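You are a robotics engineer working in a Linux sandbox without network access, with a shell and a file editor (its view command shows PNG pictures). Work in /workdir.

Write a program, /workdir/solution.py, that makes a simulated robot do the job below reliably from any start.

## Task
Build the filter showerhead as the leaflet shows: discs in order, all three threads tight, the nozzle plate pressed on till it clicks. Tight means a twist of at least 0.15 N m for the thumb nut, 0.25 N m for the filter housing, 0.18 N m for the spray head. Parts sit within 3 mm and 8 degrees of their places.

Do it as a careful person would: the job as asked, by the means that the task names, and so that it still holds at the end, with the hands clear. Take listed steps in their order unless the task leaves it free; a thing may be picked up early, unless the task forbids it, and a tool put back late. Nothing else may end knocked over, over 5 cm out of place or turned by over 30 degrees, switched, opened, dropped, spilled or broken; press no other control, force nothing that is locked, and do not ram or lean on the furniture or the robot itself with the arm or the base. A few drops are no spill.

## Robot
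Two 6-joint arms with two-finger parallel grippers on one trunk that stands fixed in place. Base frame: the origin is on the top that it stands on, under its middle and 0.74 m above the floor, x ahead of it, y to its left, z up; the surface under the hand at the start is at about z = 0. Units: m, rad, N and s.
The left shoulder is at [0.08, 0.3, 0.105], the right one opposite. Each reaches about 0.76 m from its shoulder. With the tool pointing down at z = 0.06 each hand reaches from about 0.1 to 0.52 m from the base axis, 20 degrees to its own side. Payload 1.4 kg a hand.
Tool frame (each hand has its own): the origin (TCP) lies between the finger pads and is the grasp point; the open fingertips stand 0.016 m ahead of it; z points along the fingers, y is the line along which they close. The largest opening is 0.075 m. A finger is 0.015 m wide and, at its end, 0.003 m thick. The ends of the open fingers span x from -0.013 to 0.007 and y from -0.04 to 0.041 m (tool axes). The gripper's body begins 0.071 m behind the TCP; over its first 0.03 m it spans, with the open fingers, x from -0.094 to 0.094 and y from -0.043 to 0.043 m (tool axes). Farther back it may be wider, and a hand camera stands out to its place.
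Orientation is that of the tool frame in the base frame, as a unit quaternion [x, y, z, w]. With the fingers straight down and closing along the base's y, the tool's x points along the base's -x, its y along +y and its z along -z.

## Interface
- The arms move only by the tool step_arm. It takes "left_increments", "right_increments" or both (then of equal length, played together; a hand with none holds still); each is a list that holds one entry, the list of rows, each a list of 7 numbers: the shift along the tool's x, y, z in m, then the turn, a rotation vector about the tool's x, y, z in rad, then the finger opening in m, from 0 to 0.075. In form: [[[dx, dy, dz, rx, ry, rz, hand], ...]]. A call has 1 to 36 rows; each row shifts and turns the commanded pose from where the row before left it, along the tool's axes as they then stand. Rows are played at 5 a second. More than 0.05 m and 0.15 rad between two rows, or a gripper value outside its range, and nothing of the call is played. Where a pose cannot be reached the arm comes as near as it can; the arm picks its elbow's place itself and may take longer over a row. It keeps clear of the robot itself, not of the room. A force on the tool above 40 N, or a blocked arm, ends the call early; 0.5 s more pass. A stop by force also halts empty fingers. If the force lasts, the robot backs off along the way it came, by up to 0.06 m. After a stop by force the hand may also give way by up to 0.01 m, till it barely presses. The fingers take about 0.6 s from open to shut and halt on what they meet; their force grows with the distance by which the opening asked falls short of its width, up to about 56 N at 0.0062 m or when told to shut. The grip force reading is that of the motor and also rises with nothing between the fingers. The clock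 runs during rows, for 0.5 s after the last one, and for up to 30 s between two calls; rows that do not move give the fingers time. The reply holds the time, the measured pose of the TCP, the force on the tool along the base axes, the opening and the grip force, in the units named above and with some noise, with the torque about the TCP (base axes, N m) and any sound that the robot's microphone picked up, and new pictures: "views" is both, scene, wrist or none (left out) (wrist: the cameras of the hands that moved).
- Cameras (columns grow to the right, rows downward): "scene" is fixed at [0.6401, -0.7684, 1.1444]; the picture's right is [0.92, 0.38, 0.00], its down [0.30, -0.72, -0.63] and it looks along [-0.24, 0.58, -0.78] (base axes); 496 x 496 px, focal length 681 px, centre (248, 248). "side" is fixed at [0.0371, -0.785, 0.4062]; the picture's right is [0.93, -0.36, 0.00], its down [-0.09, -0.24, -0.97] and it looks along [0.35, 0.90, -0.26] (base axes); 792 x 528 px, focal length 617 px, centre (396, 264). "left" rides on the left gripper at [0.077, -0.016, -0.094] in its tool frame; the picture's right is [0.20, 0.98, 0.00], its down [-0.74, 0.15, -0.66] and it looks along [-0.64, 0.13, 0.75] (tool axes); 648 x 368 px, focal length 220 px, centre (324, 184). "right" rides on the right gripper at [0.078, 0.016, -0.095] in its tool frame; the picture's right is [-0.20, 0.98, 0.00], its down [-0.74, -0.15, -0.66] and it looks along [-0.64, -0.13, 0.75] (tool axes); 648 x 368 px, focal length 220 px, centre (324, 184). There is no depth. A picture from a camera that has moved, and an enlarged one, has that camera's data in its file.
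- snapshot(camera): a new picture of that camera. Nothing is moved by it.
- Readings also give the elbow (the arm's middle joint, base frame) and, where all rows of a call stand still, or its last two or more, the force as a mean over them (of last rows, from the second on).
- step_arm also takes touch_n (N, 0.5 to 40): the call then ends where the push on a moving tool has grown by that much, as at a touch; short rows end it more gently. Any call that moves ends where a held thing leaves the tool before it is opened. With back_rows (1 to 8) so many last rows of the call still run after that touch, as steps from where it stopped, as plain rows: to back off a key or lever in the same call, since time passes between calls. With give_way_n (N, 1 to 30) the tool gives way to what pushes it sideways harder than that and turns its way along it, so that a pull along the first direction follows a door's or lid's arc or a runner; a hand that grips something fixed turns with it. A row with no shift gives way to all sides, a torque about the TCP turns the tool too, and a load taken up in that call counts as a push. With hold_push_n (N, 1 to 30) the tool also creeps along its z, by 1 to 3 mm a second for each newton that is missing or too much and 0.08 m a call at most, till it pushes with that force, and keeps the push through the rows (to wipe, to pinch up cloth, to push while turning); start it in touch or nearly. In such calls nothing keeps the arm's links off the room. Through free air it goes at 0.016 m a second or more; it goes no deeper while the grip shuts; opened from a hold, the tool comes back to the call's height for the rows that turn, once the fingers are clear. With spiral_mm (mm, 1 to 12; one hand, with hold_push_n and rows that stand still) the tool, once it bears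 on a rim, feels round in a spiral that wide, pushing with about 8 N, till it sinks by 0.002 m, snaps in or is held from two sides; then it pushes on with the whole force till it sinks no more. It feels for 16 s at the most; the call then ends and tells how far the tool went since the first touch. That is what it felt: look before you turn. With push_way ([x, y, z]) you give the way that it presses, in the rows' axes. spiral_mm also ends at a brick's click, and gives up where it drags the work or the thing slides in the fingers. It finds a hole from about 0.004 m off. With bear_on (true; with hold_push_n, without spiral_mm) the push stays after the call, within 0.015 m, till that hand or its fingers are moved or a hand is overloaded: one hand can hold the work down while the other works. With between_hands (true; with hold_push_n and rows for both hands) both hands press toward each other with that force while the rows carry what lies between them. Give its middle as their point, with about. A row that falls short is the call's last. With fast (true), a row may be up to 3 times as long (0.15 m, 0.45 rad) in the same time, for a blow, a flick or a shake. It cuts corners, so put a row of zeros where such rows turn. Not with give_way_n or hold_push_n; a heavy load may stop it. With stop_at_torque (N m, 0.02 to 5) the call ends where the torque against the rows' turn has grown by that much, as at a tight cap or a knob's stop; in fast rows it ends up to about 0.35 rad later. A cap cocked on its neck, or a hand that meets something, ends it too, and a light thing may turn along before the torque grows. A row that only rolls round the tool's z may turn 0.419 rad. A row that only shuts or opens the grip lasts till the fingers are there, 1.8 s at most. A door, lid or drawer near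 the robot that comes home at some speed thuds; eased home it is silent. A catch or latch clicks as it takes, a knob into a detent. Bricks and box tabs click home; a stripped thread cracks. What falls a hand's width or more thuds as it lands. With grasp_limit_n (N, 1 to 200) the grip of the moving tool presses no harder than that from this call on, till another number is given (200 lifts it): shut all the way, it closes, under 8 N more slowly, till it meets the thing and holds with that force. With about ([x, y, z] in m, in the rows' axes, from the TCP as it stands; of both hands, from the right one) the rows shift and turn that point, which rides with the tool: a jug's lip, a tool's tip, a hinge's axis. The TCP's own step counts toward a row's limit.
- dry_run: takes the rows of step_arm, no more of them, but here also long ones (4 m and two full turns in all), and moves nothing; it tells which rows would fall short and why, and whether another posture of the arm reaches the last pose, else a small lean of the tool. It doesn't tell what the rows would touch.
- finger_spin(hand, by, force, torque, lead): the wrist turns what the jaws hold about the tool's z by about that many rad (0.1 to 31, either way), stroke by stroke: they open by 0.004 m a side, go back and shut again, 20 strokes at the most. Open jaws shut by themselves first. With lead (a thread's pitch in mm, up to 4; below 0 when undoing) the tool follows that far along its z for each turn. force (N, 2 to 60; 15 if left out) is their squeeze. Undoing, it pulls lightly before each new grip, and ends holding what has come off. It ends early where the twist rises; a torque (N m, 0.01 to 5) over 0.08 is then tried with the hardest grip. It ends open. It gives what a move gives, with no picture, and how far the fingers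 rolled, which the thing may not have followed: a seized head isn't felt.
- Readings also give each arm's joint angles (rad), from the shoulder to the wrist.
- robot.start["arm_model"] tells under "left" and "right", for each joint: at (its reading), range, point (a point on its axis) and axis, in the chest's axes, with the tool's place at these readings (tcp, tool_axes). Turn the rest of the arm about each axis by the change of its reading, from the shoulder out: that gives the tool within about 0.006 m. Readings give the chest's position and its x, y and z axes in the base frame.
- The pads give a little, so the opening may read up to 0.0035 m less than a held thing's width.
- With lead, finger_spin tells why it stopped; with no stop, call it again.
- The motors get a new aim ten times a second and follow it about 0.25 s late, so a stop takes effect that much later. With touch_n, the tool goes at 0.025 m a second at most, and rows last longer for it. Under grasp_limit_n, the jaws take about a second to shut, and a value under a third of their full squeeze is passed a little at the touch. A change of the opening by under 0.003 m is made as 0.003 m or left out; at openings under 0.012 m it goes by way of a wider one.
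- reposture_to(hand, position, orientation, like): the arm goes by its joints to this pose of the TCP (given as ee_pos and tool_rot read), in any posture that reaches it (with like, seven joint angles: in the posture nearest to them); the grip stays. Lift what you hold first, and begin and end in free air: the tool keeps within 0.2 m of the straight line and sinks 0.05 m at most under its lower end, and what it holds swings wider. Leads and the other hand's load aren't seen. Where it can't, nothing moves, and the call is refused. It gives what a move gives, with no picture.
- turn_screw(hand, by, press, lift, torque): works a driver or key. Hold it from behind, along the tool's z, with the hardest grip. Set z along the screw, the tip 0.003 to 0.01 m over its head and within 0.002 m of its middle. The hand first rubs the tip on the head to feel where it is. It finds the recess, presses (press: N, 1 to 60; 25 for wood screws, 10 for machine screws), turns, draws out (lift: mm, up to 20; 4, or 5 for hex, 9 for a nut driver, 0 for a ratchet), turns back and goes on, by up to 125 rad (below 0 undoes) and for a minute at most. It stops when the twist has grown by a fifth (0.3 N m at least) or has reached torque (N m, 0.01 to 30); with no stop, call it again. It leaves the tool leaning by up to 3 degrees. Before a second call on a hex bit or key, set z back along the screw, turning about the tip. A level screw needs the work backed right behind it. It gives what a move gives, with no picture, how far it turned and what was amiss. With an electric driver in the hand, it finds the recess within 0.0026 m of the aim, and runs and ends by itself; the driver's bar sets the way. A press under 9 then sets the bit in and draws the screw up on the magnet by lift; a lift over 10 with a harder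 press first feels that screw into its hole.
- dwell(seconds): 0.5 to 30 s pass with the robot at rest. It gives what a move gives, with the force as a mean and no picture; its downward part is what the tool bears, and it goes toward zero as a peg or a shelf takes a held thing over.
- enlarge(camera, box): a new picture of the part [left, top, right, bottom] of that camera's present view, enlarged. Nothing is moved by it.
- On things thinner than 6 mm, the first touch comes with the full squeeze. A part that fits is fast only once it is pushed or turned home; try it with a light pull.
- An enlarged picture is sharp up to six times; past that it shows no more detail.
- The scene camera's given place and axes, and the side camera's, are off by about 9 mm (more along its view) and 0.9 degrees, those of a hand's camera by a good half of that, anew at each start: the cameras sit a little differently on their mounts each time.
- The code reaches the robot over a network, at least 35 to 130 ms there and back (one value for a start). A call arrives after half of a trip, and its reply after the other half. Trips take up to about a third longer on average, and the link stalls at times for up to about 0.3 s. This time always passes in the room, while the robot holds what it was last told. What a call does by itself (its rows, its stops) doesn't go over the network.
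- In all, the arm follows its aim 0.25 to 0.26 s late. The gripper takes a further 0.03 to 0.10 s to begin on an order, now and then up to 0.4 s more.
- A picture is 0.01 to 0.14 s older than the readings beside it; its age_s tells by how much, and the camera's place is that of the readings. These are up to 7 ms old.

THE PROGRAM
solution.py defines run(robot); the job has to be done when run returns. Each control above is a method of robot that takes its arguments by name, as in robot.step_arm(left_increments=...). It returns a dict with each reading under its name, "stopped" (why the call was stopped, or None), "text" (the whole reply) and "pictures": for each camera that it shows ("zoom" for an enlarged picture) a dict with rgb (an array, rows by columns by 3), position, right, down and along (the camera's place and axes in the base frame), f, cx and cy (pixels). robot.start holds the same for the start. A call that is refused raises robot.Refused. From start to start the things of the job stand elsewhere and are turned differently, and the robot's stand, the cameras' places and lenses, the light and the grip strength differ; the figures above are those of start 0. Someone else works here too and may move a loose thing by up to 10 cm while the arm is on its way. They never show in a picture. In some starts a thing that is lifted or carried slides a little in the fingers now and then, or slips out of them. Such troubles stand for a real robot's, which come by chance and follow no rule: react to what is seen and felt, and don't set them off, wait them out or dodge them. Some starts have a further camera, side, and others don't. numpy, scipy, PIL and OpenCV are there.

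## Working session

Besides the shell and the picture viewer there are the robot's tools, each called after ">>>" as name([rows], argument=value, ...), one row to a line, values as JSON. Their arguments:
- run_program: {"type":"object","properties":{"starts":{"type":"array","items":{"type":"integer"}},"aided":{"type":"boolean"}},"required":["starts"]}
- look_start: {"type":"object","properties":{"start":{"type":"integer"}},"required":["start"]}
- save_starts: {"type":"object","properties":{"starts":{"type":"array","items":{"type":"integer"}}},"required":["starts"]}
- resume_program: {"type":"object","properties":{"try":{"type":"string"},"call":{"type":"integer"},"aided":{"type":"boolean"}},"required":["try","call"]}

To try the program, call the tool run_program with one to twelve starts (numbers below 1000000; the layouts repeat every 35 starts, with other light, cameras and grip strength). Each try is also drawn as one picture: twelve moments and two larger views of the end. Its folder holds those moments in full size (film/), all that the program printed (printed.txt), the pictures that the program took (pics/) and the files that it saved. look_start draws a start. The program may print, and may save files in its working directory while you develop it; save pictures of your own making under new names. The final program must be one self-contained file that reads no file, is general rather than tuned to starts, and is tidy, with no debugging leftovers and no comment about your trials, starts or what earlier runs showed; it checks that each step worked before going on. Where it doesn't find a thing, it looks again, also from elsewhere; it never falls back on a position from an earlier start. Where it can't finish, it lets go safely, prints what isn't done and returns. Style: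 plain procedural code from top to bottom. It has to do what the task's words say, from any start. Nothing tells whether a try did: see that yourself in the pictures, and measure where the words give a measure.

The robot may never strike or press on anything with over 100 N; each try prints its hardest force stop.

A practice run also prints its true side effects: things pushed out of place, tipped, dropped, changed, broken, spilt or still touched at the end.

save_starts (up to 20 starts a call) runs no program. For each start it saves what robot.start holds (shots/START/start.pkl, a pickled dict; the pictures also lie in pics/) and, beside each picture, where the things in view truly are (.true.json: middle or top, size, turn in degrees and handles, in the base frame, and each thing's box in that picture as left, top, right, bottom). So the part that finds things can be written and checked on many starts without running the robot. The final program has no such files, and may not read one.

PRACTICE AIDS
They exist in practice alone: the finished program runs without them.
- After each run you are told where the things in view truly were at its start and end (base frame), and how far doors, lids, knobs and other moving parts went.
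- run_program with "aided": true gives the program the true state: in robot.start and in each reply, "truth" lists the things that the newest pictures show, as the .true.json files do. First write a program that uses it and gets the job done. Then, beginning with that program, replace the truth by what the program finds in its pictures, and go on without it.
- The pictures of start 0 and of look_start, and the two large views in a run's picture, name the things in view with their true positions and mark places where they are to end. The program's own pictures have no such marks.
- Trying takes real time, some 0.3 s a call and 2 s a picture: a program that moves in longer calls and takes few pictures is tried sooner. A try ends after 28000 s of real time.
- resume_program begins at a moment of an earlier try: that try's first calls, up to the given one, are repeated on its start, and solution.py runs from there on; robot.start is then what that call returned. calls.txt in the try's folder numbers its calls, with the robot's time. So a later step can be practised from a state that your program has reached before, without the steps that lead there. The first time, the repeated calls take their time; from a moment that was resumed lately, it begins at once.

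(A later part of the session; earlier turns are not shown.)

```bash
cd /workdir && ls && wc -l src/*.py
```

```text
T0.pkl
W.pkl
a.txt
a1.py
a10.py
a2.py
a3.py
a4.py
a5.py
a6.py
a7.py
a8.py
a9.py
all0.pkl
b.txt
cal1.py
cal2.py
cal3.py
cal4.py
e1.py
e10.py
e11.py
e12.py
e13.py
e14.py
e15.py
e16.py
e17.py
e18.py
e19.py
e2.py
e20.py
e21.py
e22.py
e23.py
e24.py
e25.py
e26.py
e27.py
e28.py
e29.py
e3.py
e30.py
e4.py
e5.py
e50.py
e51.py
e6.py
e7.py
e8.py
e9.py
ed.py
ed1.py
ed2.py
ed3.py
ed4.py
err0.pkl
err13.pkl
err20.pkl
err8.pkl
explib.py
fine0.pkl
fine12.pkl
fine13.pkl
fine16.pkl
fine20.pkl
fine24.pkl
fine29.pkl
fine3.pkl
fine30.pkl
fine33.pkl
fine6.pkl
fine8.pkl
geo1.py
id0.pkl
id0b.pkl
id12.pkl
id13.pkl
id16.pkl
id20.pkl
id24.pkl
id29.pkl
id3.pkl
id30.pkl
id33.pkl
id6.pkl
id8.pkl
kin.py
lib0.py
m.png
mem.py
mk.sh
mon.txt
off.py
p1.py
p2.py
p3.py
p4.py
p5.py
pics
plan.py
rough.pkl
runs
shots
solution.py
src
src_ctx5
src_ctx6
src_ctx7
start0
sub.py
summ.py
t.py
t1.py
t_align.py
t_dent.py
t_far.py
t_reach.py
t_ring.py
t_seal.py
tf.py
tools.py
tr.py
vis.py
x0.py
x1.py
  189 src/a_arm.py
  115 src/b_move.py
  133 src/c_plan.py
   63 src/d_see.py
   53 src/dev.py
  121 src/e_match.py
   91 src/f_colour.py
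  122 src/g_calib.py
   89 src/h_find.py
  167 src/i_parts.py
  298 src/j_take.py
  263 src/k_fit.py
   87 src/l_run.py
 1791 total
```

```bash
cd /workdir && cat src/a_arm.py src/b_move.py src/c_plan.py
```

```text
import cv2
import numpy as np
from scipy.optimize import least_squares
from scipy.spatial.distance import cdist
from scipy.spatial.transform import Rotation

SIDE = {"left": 1, "right": -1}
OTHER = {"left": "right", "right": "left"}
UP = np.array([0.0, 0.0, 1.0])
WIDE = 0.075

# The six joints of an arm: their ranges, their stiffness, the lag that friction gives them, and a raised resting posture.
LOW = np.array([-2.583, -0.9, 0.7, -1.536, -1.536, -2.059])
HIGH = np.array([3.019, 2.059, 3.054, 1.536, 1.536, 2.059])
STIFF = np.array([80, 80, 80, 10, 10, 10])
LAG = np.array([0.004, 0.012, 0.012, 0.011, 0.006, 0.006])
REST = np.array([0.0, -0.55, 1.75, 1.3, 0.0, 0.0])
AXES = (2, 1, 1, 1, 0, 2)
LINKS = np.array([[0.02, 0, 0], [0, 0, 0.264], [-0.06, 0, 0.245], [0, 0, 0.074], [0, 0, 0], [0.044, 0, 0.1663]])
MAST = np.array([(0, 0, 0.01, 0.055)] + [(-0.3 * max(z - 0.1, 0), 0, z, 0.04) for z in np.arange(0.06, 0.7, 0.04)])

# What makes an arm differ from its readings: joint zeros, joint sag per N m, shift and turn of its foot,
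# shift and turn of its camera. The usual value and the spread of each.
ZERO, SAG, FOOT, LEAN, MOUNT, SKEW = slice(0, 6), slice(6, 12), slice(12, 15), slice(15, 18), slice(18, 21), slice(21, 24)
USUAL = np.r_[np.zeros(6), 0, 0.001, 0.002, 0.008, 0.027, 0, 0, 0, 0.008, 0, -0.008, 0, np.zeros(6)]
SPREAD = np.r_[0.015, 0.02, 0.02, 0.06, 0.035, 0.035, 1e-6, 0.0005, 0.001, 0.003, 0.008, 1e-6,
               [0.015] * 3, [0.009] * 3, [0.007] * 3, [0.008] * 3]

state = {}
errors = {}
aim = {}
opening = {}
load = {}
things = {}
held = {}
built = []
tried = []


class Trouble(Exception):
    """A step that did not work."""


class Slip(Trouble):
    """A part that left the fingers."""


# ---------------------------------------------------------------- geometry

def norm(v):
    return np.linalg.norm(v, axis=-1)


def unit(v):
    return v / (norm(v)[..., None] + 1e-12)


def rot(vector):
    return Rotation.from_rotvec(vector).as_matrix()


def rotvec(matrix):
    return Rotation.from_matrix(matrix).as_rotvec()


def turn(axis, angle):
    """Turns about the x, y or z axis, for one angle or an array of them."""
    angle = np.asarray(angle, float)
    matrix = np.zeros(angle.shape + (3, 3))
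    i, j = (axis + 1) % 3, (axis + 2) % 3
    matrix[..., axis, axis] = 1
    matrix[..., i, i] = matrix[..., j, j] = np.cos(angle)
    matrix[..., j, i] = np.sin(angle)
    matrix[..., i, j] = -np.sin(angle)
    return matrix


def apply(matrix, vector):
    return (matrix @ np.asarray(vector)[..., None])[..., 0]


def tool_axes(heading, tilt):
    """The fingers close level; they point down at tilt 0 and rise toward the heading."""
    return turn(2, heading) @ turn(1, np.pi - np.asarray(tilt))


def foot(hand):
    return np.array([0.06, 0.3 * SIDE[hand], 0.105])


def bearing(hand, point):
    way = point - foot(hand)
    return np.arctan2(way[1], way[0])


# ---------------------------------------------------------------- the arms

def chain(hand, q):
    """The places of the joints followed by the TCP, and the axes of each link."""
    points, frames = [np.broadcast_to(foot(hand), q.shape[:-1] + (3,))], [np.eye(3)]
    for j in range(6):
        frames.append(frames[-1] @ turn(AXES[j], q[..., j]))
        points.append(points[-1] + frames[-1] @ LINKS[j])
    return points, frames[1:]


def forward(hand, q):
    points, frames = chain(hand, q)
    return points[6], frames[5]


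def jacobian(hand, q):
    """How the TCP shifts and the tool turns with each joint, one row a joint."""
    points, frames = chain(hand, q)
    axes = np.array([frames[j][:, AXES[j]] for j in range(6)])
    return np.c_[np.cross(axes, points[6] - np.array(points[:6])), axes]


def inverse(hand, p, axes):
    """Joint angles for tool poses; the elbow comes out straight where they are too far."""
    wrist = p - axes @ LINKS[5] - foot(hand)
    swing = np.arctan2(wrist[..., 1], wrist[..., 0])
    local = turn(2, -swing) @ axes
    pitch = (np.arctan2(local[..., 0, 2], local[..., 2, 2]) + 1) % (2 * np.pi) - 1
    out = norm(wrist[..., :2]) - 0.02 - 0.074 * np.sin(pitch)
    up = wrist[..., 2] - 0.074 * np.cos(pitch)
    a, b = 0.264, norm(LINKS[2])
    bend = np.arccos(np.clip((out ** 2 + up ** 2 - a * a - b * b) / (2 * a * b), -1, 1))
    shoulder = np.arctan2(out, up) - np.arctan2(b * np.sin(bend), a + b * np.cos(bend))
    elbow = bend + np.arctan2(0.06, 0.245)
    return np.stack([swing, shoulder, elbow, pitch - shoulder - elbow, -np.arcsin(np.clip(local[..., 1, 2], -1, 1)),
                     np.arctan2(local[..., 1, 0], local[..., 1, 1])], -1)


def weight_torque(hand, q):
    """The torque that the arm's own weight puts on each joint."""
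    points, frames = chain(hand, q)
    masses = [(1, 1.47, (points[1] + points[2]) / 2), (2, 0.98, (points[2] + points[3]) / 2),
              (3, 0.47, (points[3] + points[4]) / 2), (5, 0.9, points[4] + 0.053 * frames[5][..., 2])]
    torque = np.zeros(q.shape)
    for j in range(1, 5):
        lever = sum(mass * (middle - points[j]) for link, mass, middle in masses if link >= j)
        axis = frames[j][..., AXES[j]]
        torque[..., j] = 9.81 * (lever[..., 0] * axis[..., 1] - lever[..., 1] * axis[..., 0])
    return torque


def true_joints(hand, q, e):
    return q + e[ZERO] + e[SAG] * weight_torque(hand, q)


def true_pose(hand, q, e=None):
    """Where the tool really is at these joint readings."""
    e = errors[hand] if e is None else e
    p, axes = forward(hand, true_joints(hand, q, e))
    lean = rot(e[LEAN])
    return foot(hand) + e[FOOT] + (p - foot(hand)) @ lean.T, lean @ axes


def joints_for(hand, p, axes):
    """The joint readings at which the tool really is at this pose."""
    e = errors[hand]
    lean = rot(e[LEAN])
    q = inverse(hand, foot(hand) + (p - foot(hand) - e[FOOT]) @ lean, lean.T @ axes) - e[ZERO]
    return q - e[SAG] * weight_torque(hand, q)


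def slack(q):
    """How far the joints are from the ends of their ranges."""
    return np.minimum(q - LOW, HIGH - q).min(-1)


def reading(hand, name):
    return np.array(state["reply"][f"{hand}_{name}"])


def joints(hand):
    j, s = reading(hand, "joint angles"), SIDE[hand]
    q = np.array([-s * j[0], j[1], j[3], j[4], -s * (j[5] - np.pi / 2), -s * j[6]])
    fine = inverse(hand, reading(hand, "ee_pos"), forward(hand, q)[1])
    return fine if np.abs(fine - q).max() < 0.01 else q


def pose(hand):
    return true_pose(hand, joints(hand))


def width(hand):
    return float(reading(hand, "gripper_width"))


# ---------------------------------------------------------------- moving

def command(name, **arguments):
    reply = getattr(state["robot"], name)(**arguments)
    if "left_ee_pos" in reply:
        state["reply"] = reply
    return reply


def rows_to(hand, p, axes, least=1):
    """Rows that take the commanded pose to this one, rounded as the robot rounds them."""
    p0, axes0 = aim[hand]
    count = max(least, int(norm(p - p0) / 0.048) + 1, int(norm(rotvec(axes0.T @ axes)) / 0.145) + 1)
    rows = []
    for left in range(count, 0, -1):
        shift, spin = np.round((p - p0) @ axes0 / left, 4), np.round(rotvec(axes0.T @ axes) / left, 4)
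        p0, axes0 = p0 + axes0 @ shift, axes0 @ rot(spin)
        rows.append([*shift.tolist(), *spin.tolist(), opening[hand]])
    aim[hand] = p0, axes0
    return rows


def still(hand, count):
    return [[0.0] * 6 + [opening[hand]]] * count


def rebase(hand):
    """Makes the commanded pose the measured one, so that it is known again."""
    aim[hand] = forward(hand, joints(hand))
    try:
        command("reposture_to", hand=hand, position=reading(hand, "ee_pos").tolist(),
                orientation=reading(hand, "tool_rot").tolist(), like=reading(hand, "joint angles").tolist())
    except state["robot"].Refused:
        pass


def send(hand, rows, **options):
    """Plays rows and tells whether they ran to their end."""
    for first in range(0, len(rows), 36):
        reply = command("step_arm", **{f"{hand}_increments": [rows[first:first + 36]]}, **options)
        if reply["stopped"] or "out of reach" in reply["text"] or "commanded pose" in reply["text"]:
            for each in SIDE:
                rebase(each)
            if len(load[hand]) and "left the tool" in reply["text"]:
                raise Slip(f"the {held['name']} slipped out of the fingers")
            return False
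    return True


def follow(hand, path, rest=0, push=0.0, **options):
    """Goes through these joint readings, one row each, leading every joint by its lag and bearing down with a push in N."""
    path = np.vstack([joints(hand), path])
    lead, rows = inverse(hand, *aim[hand]) - path[0], []
    for before, q, force in zip(path, path[1:], np.broadcast_to(push, len(path) - 1)):
        lead = np.clip(lead + 4 * (q - before), -LAG, LAG)
        rows += rows_to(hand, *forward(hand, q + lead - force * jacobian(hand, q)[:, 2] / STIFF))
    return send(hand, rows + still(hand, rest), **options)


def settle(hand, p, axes, tolerance=0.0005, tries=10):
    """Nudges the joints through their friction till the tool is at this pose; the last bit is left to the wrist."""
    goal, weights = joints_for(hand, p, axes), np.array([1, 1, 0.4])
    for count in range(tries):
        q, (at, turned) = joints(hand), pose(hand)
        off, askew, allowed = (p - at) * weights, norm(rotvec(turned.T @ axes)), tolerance * (1 + count / tries)
        if norm(off) < allowed and askew < 0.02:
            return True
        wrist = jacobian(hand, q)[3:5, :3] * weights
        trim = np.linalg.lstsq(wrist.T, off, rcond=None)[0]
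        miss = np.r_[0, 0, 0, trim, 0] if norm(off - trim @ wrist) < 0.8 * allowed and askew + norm(trim) < 0.02 else goal - q
        way = np.sign(miss) * (abs(miss) > 0.0007)
        lead = way * (np.maximum(way * (inverse(hand, *aim[hand]) - q), 0.7 * LAG) + abs(miss))
        if not send(hand, rows_to(hand, *forward(hand, q + np.clip(lead, -0.04, 0.04)), 3) + still(hand, 1)):
            break
    return False


def line(start, end, step):
    """Tool poses at even steps along a straight line."""
    spin = rotvec(start[1].T @ end[1])
    count = int(max(norm(end[0] - start[0]) / step, norm(spin) / (5 * step))) + 1
    part = np.arange(1, count + 1)[:, None] / count
    return start[0] + part * (end[0] - start[0]), start[1] @ rot(part * spin)


def glide(hand, p, axes, step=0.012, **options):
    """Moves the tool along a straight line."""
    return follow(hand, joints_for(hand, *line(pose(hand), (p, axes), step)), **options)


def sink(hand, p, axes, depth=0.012):
    """Lowers the tool to a pose or onto what holds it up; over the last depth, each short move makes up for the one before."""
    left = np.clip(pose(hand)[0][2] - p[2] - 0.002, 0, depth)
    out = unit((p - foot(hand)) * [1, 1, 0])
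    across = np.cross(UP, out)
    free, gaps = glide(hand, p + left * UP, axes, 0.003), []
    while free:
        off = p - pose(hand)[0]
        gaps.append(-off[2])
        if gaps[-1] < 0.0006 or (len(gaps) > 8 and gaps[-9] - gaps[-1] < 0.0015):
            break
        step = np.clip(min(left, gaps[-1]), 0.0008, 0.0015)
        left = min(left, gaps[-1]) - step
        shift = 0.6 * (off @ out) * out + (abs(off @ across) > 0.0005) * (off @ across) * across - step * UP
        free = send(hand, rows_to(hand, aim[hand][0] + shift, aim[hand][1]))
    state["gaps"] = np.round(np.array(gaps) * 1000, 1)  # dev


def fingers(hand, to, force=200, step=1.0):
    """Opens or shuts the fingers, by steps of at least the given size if there is one."""
    gaps = np.linspace(width(hand), to, int(abs(to - width(hand)) / step) + 1)[1:-1]
    opening[hand] = round(float(to), 4)
    send(hand, [[0.0] * 6 + [round(gap, 4)] for gap in gaps.tolist()] + still(hand, 2), grasp_limit_n=force)


# ---------------------------------------------------------------- keeping clear of things

def hand_balls(hand, gap):
    """Balls (x, y, z, radius) that cover the fingers, the gripper and its camera, in tool axes."""
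    balls = []
    for s in (1, -1):
        for z, xs, out, radius in ((0.011, (0.002, -0.008), 0.0, 0.005), (-0.005, (0.001, -0.018), 0.004, 0.007),
                                   (-0.025, (-0.002, -0.02, -0.035), 0.008, 0.01),
                                   (-0.048, (-0.005, -0.03, -0.055, -0.078, -0.095), 0.011, 0.014)):
            balls += [(x, s * (gap / 2 + out), z, radius) for x in xs]
        balls += [(0.002, s * (gap / 2 + out), z, radius) for out, z, radius in ((0.003, 0.002, 0.006), (0.006, -0.014, 0.008), (0.013, -0.036, 0.01), (0.019, -0.05, 0.011), (0.01, -0.064, 0.011))]
    balls += [(x, y, -0.076, 0.019) for x in (-0.012, -0.047, -0.083) for y in (-0.027, 0, 0.027)]
    balls += [(-0.044, 0, z, 0.036) for z in (-0.1, -0.135, -0.17)]
    balls += [(x, -0.14 * SIDE[hand] * (x + 0.044), -0.105, radius)
              for x, radius in ((0, 0.013), (0.025, 0.013), (0.05, 0.013), (0.085, 0.022))]
    return np.array(balls)


def arm_balls(hand, q, gap, carried=()):
    """Middles and radii of balls that cover an arm (the first ten), its hand and what it carries."""
    points, frames = chain(hand, true_joints(hand, q, errors[hand]))
    knee = points[2] + frames[2] @ [-0.06, 0, 0.03]
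    arm = [points[1] + part * (points[2] - points[1]) for part in (0.3, 0.55, 0.8, 1)]
    arm += [knee + part * (points[3] - knee) for part in (0, 0.25, 0.5, 0.75, 1)]
    arm.append(points[4] + frames[3] @ [-0.06, 0, 0])
    balls = np.vstack([hand_balls(hand, gap), *carried])
    middles = np.concatenate([np.stack(arm, -2), points[6][..., None, :] + balls[:, :3] @ np.swapaxes(frames[5], -1, -2)], -2)
    return foot(hand) + errors[hand][FOOT] + (middles - foot(hand)) @ rot(errors[hand][LEAN]).T, np.r_[[0.045] * 9, 0.04, balls[:, 3]]


def post(p, radius, top, half=(0, 0), yaw=0.0):
    """An obstacle: a rectangle on the table, widened by a radius, up to a height."""
    return p[0], p[1], radius, top, *half, np.cos(yaw), np.sin(yaw)


def beside(points, posts):
    """How far points lie beside each post, seen from above."""
    x, y = points[..., None, 0] - posts[:, 0], points[..., None, 1] - posts[:, 1]
    along, across = abs(x * posts[:, 6] + y * posts[:, 7]) - posts[:, 4], abs(y * posts[:, 6] - x * posts[:, 7]) - posts[:, 5]
    return np.hypot(np.maximum(along, 0), np.maximum(across, 0)) + np.minimum(np.maximum(along, across), 0) - posts[:, 2]


def obstacles(*ignored):
    plates = [post(foot(hand) + errors[hand][FOOT], 0, 0.022, (0.038, 0.102)) for hand in SIDE]
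    return np.array(plates + [row for name, thing in things.items() if name not in ignored for row in thing["posts"]])


def rooms(hand, q, posts, gap, carried=(), floor=0.0):
    """The room between each ball of an arm and the floor, the posts and the robot; the fingertips may reach the floor."""
    middles, radii = arm_balls(hand, q, gap, carried)
    across = beside(middles, posts)
    above = middles[..., None, 2] - posts[:, 3]
    room = np.where((across > 0) & (above > 0), np.hypot(across, above), np.maximum(across, above)).min(-1)
    room = np.minimum(room, middles[..., 2] - floor + 0.01 * (radii < 0.009))
    others, sizes = arm_balls(OTHER[hand], joints(OTHER[hand]), opening[OTHER[hand]], load[OTHER[hand]])
    fixed = np.vstack([np.c_[others, sizes + 0.012], MAST, [(*foot(OTHER[hand])[:2], z, 0.07) for z in (0.02, 0.09)]])
    room = np.minimum(room, (cdist(middles.reshape(-1, 3), fixed[:, :3]) - fixed[:, 3]).min(-1).reshape(room.shape))
    own = np.concatenate([middles[..., :3, :], np.broadcast_to(foot(hand) - [[0, 0, 0.08], [0, 0, 0.01]], q.shape[:-1] + (2, 3))], -2)
    room[..., 10:] = np.minimum(room[..., 10:], norm(middles[..., 10:, None, :] - own[..., None, :, :]).min(-1) - 0.06)
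    return room - radii, radii < 0.009


def clearance(hand, q, posts, floor=0.0):
    return rooms(hand, q, posts, opening[hand], load[hand], floor)[0].min(-1)


def awkwardness(hand, p, axes, posts, gap):
    """How near joint ends and obstacles come along runs of tool poses: 0 if they are far, infinite if they are met."""
    q = joints_for(hand, p, np.broadcast_to(axes, p.shape + (3,)))
    ease = np.zeros(p.shape[:-2] + (3,))
    ease[..., 0] = slack(q).min(-1) / 0.25
    able = ease[..., 0] > 0.15
    if able.any():
        room, tips = rooms(hand, q[able], posts, gap)
        ease[able, 1:] = np.c_[room[..., ~tips].min((-1, -2)) / 0.02, room[..., tips].min((-1, -2)) / 0.008 + 0.2]
    return np.where(ease.min(-1) > 0.15, (np.maximum(1 - ease, 0) ** 2).sum(-1), np.inf)


def route(a, b, room):
    """Joint postures from a to b with free straight moves between them; None if none is found."""
    ends = np.array([a, b])
    tight = room(ends) - 0.003

    def free(x, y):
        q = np.linspace(x, y, int(np.abs(y - x).max() / 0.04) + 3)
        need = np.minimum(0.025, (tight + 0.06 * np.abs(q[:, None] - ends).max(-1)).min(-1))
        return (room(q) > need).all()

    if free(a, b):
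        return [a, b]
    dice, trees = np.random.RandomState(1), [[[a]], [[b]]]
    for count in range(900):
        tree, rest = trees[count % 2], trees[1 - count % 2]
        middle = a + (b - a) * dice.rand()
        wish = np.clip(middle + 0.4 * dice.rand() * (REST - middle) * [0, 1, 1, 1, 0, 0] + 0.4 * dice.randn(6), LOW + 0.08, HIGH - 0.08)
        branch = min(tree, key=lambda path: np.abs(path[-1] - wish).sum())
        q = branch[-1] + (wish - branch[-1]) * min(1, dice.choice([0.2, 0.6]) / np.abs(wish - branch[-1]).max())
        if not free(branch[-1], q):
            continue
        tree.append(branch + [q])
        meeting = min(rest, key=lambda path: np.abs(path[-1] - q).sum())
        if free(meeting[-1], q):
            path = (tree[-1] + meeting[::-1])[::1 - 2 * (count % 2)]
            short, i = [a], 0
            while i < len(path) - 1:
                i = next(j for j in range(len(path) - 1, i, -1) if j == i + 1 or free(path[i], path[j]))
                short.append(path[i])
            return short
    return None


def travel(hand, q):
    """Takes an arm to a posture on a way that touches nothing."""
    for _ in range(3):
        if np.abs(joints(hand) - q).max() < 0.03 and abs(width(hand) - opening[hand]) * (not len(load[hand])) < 0.003:
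            return
        posts = obstacles(*[held["name"]] if len(load[hand]) else [])
        corners = route(joints(hand), q, lambda x: clearance(hand, x, posts, 0.05))
        if corners is None:
            raise Trouble(f"no free way for the {hand} arm")
        path = []
        for a, b in zip(corners, corners[1:]):
            p, axes = forward(hand, np.linspace(a, b, 11))
            spin = norm(rotvec(np.swapaxes(axes[:-1], 1, 2) @ axes[1:])).max()
            count = int(10 * max(norm(np.diff(p, axis=0)).max() / 0.038, spin / 0.12, np.abs(b - a).max() / 1.5)) + 1
            part = np.r_[0.4, np.arange(1, count), count - 0.4, count] / count if count > 1 else np.array([0.5, 1])
            path += list(a + part[:, None] * (b - a))
        if follow(hand, path, rest=1) and np.abs(joints(hand) - q).max() < 0.05:
            return
        rebase(hand)
    raise Trouble(f"the {hand} arm was stopped on its way")
```

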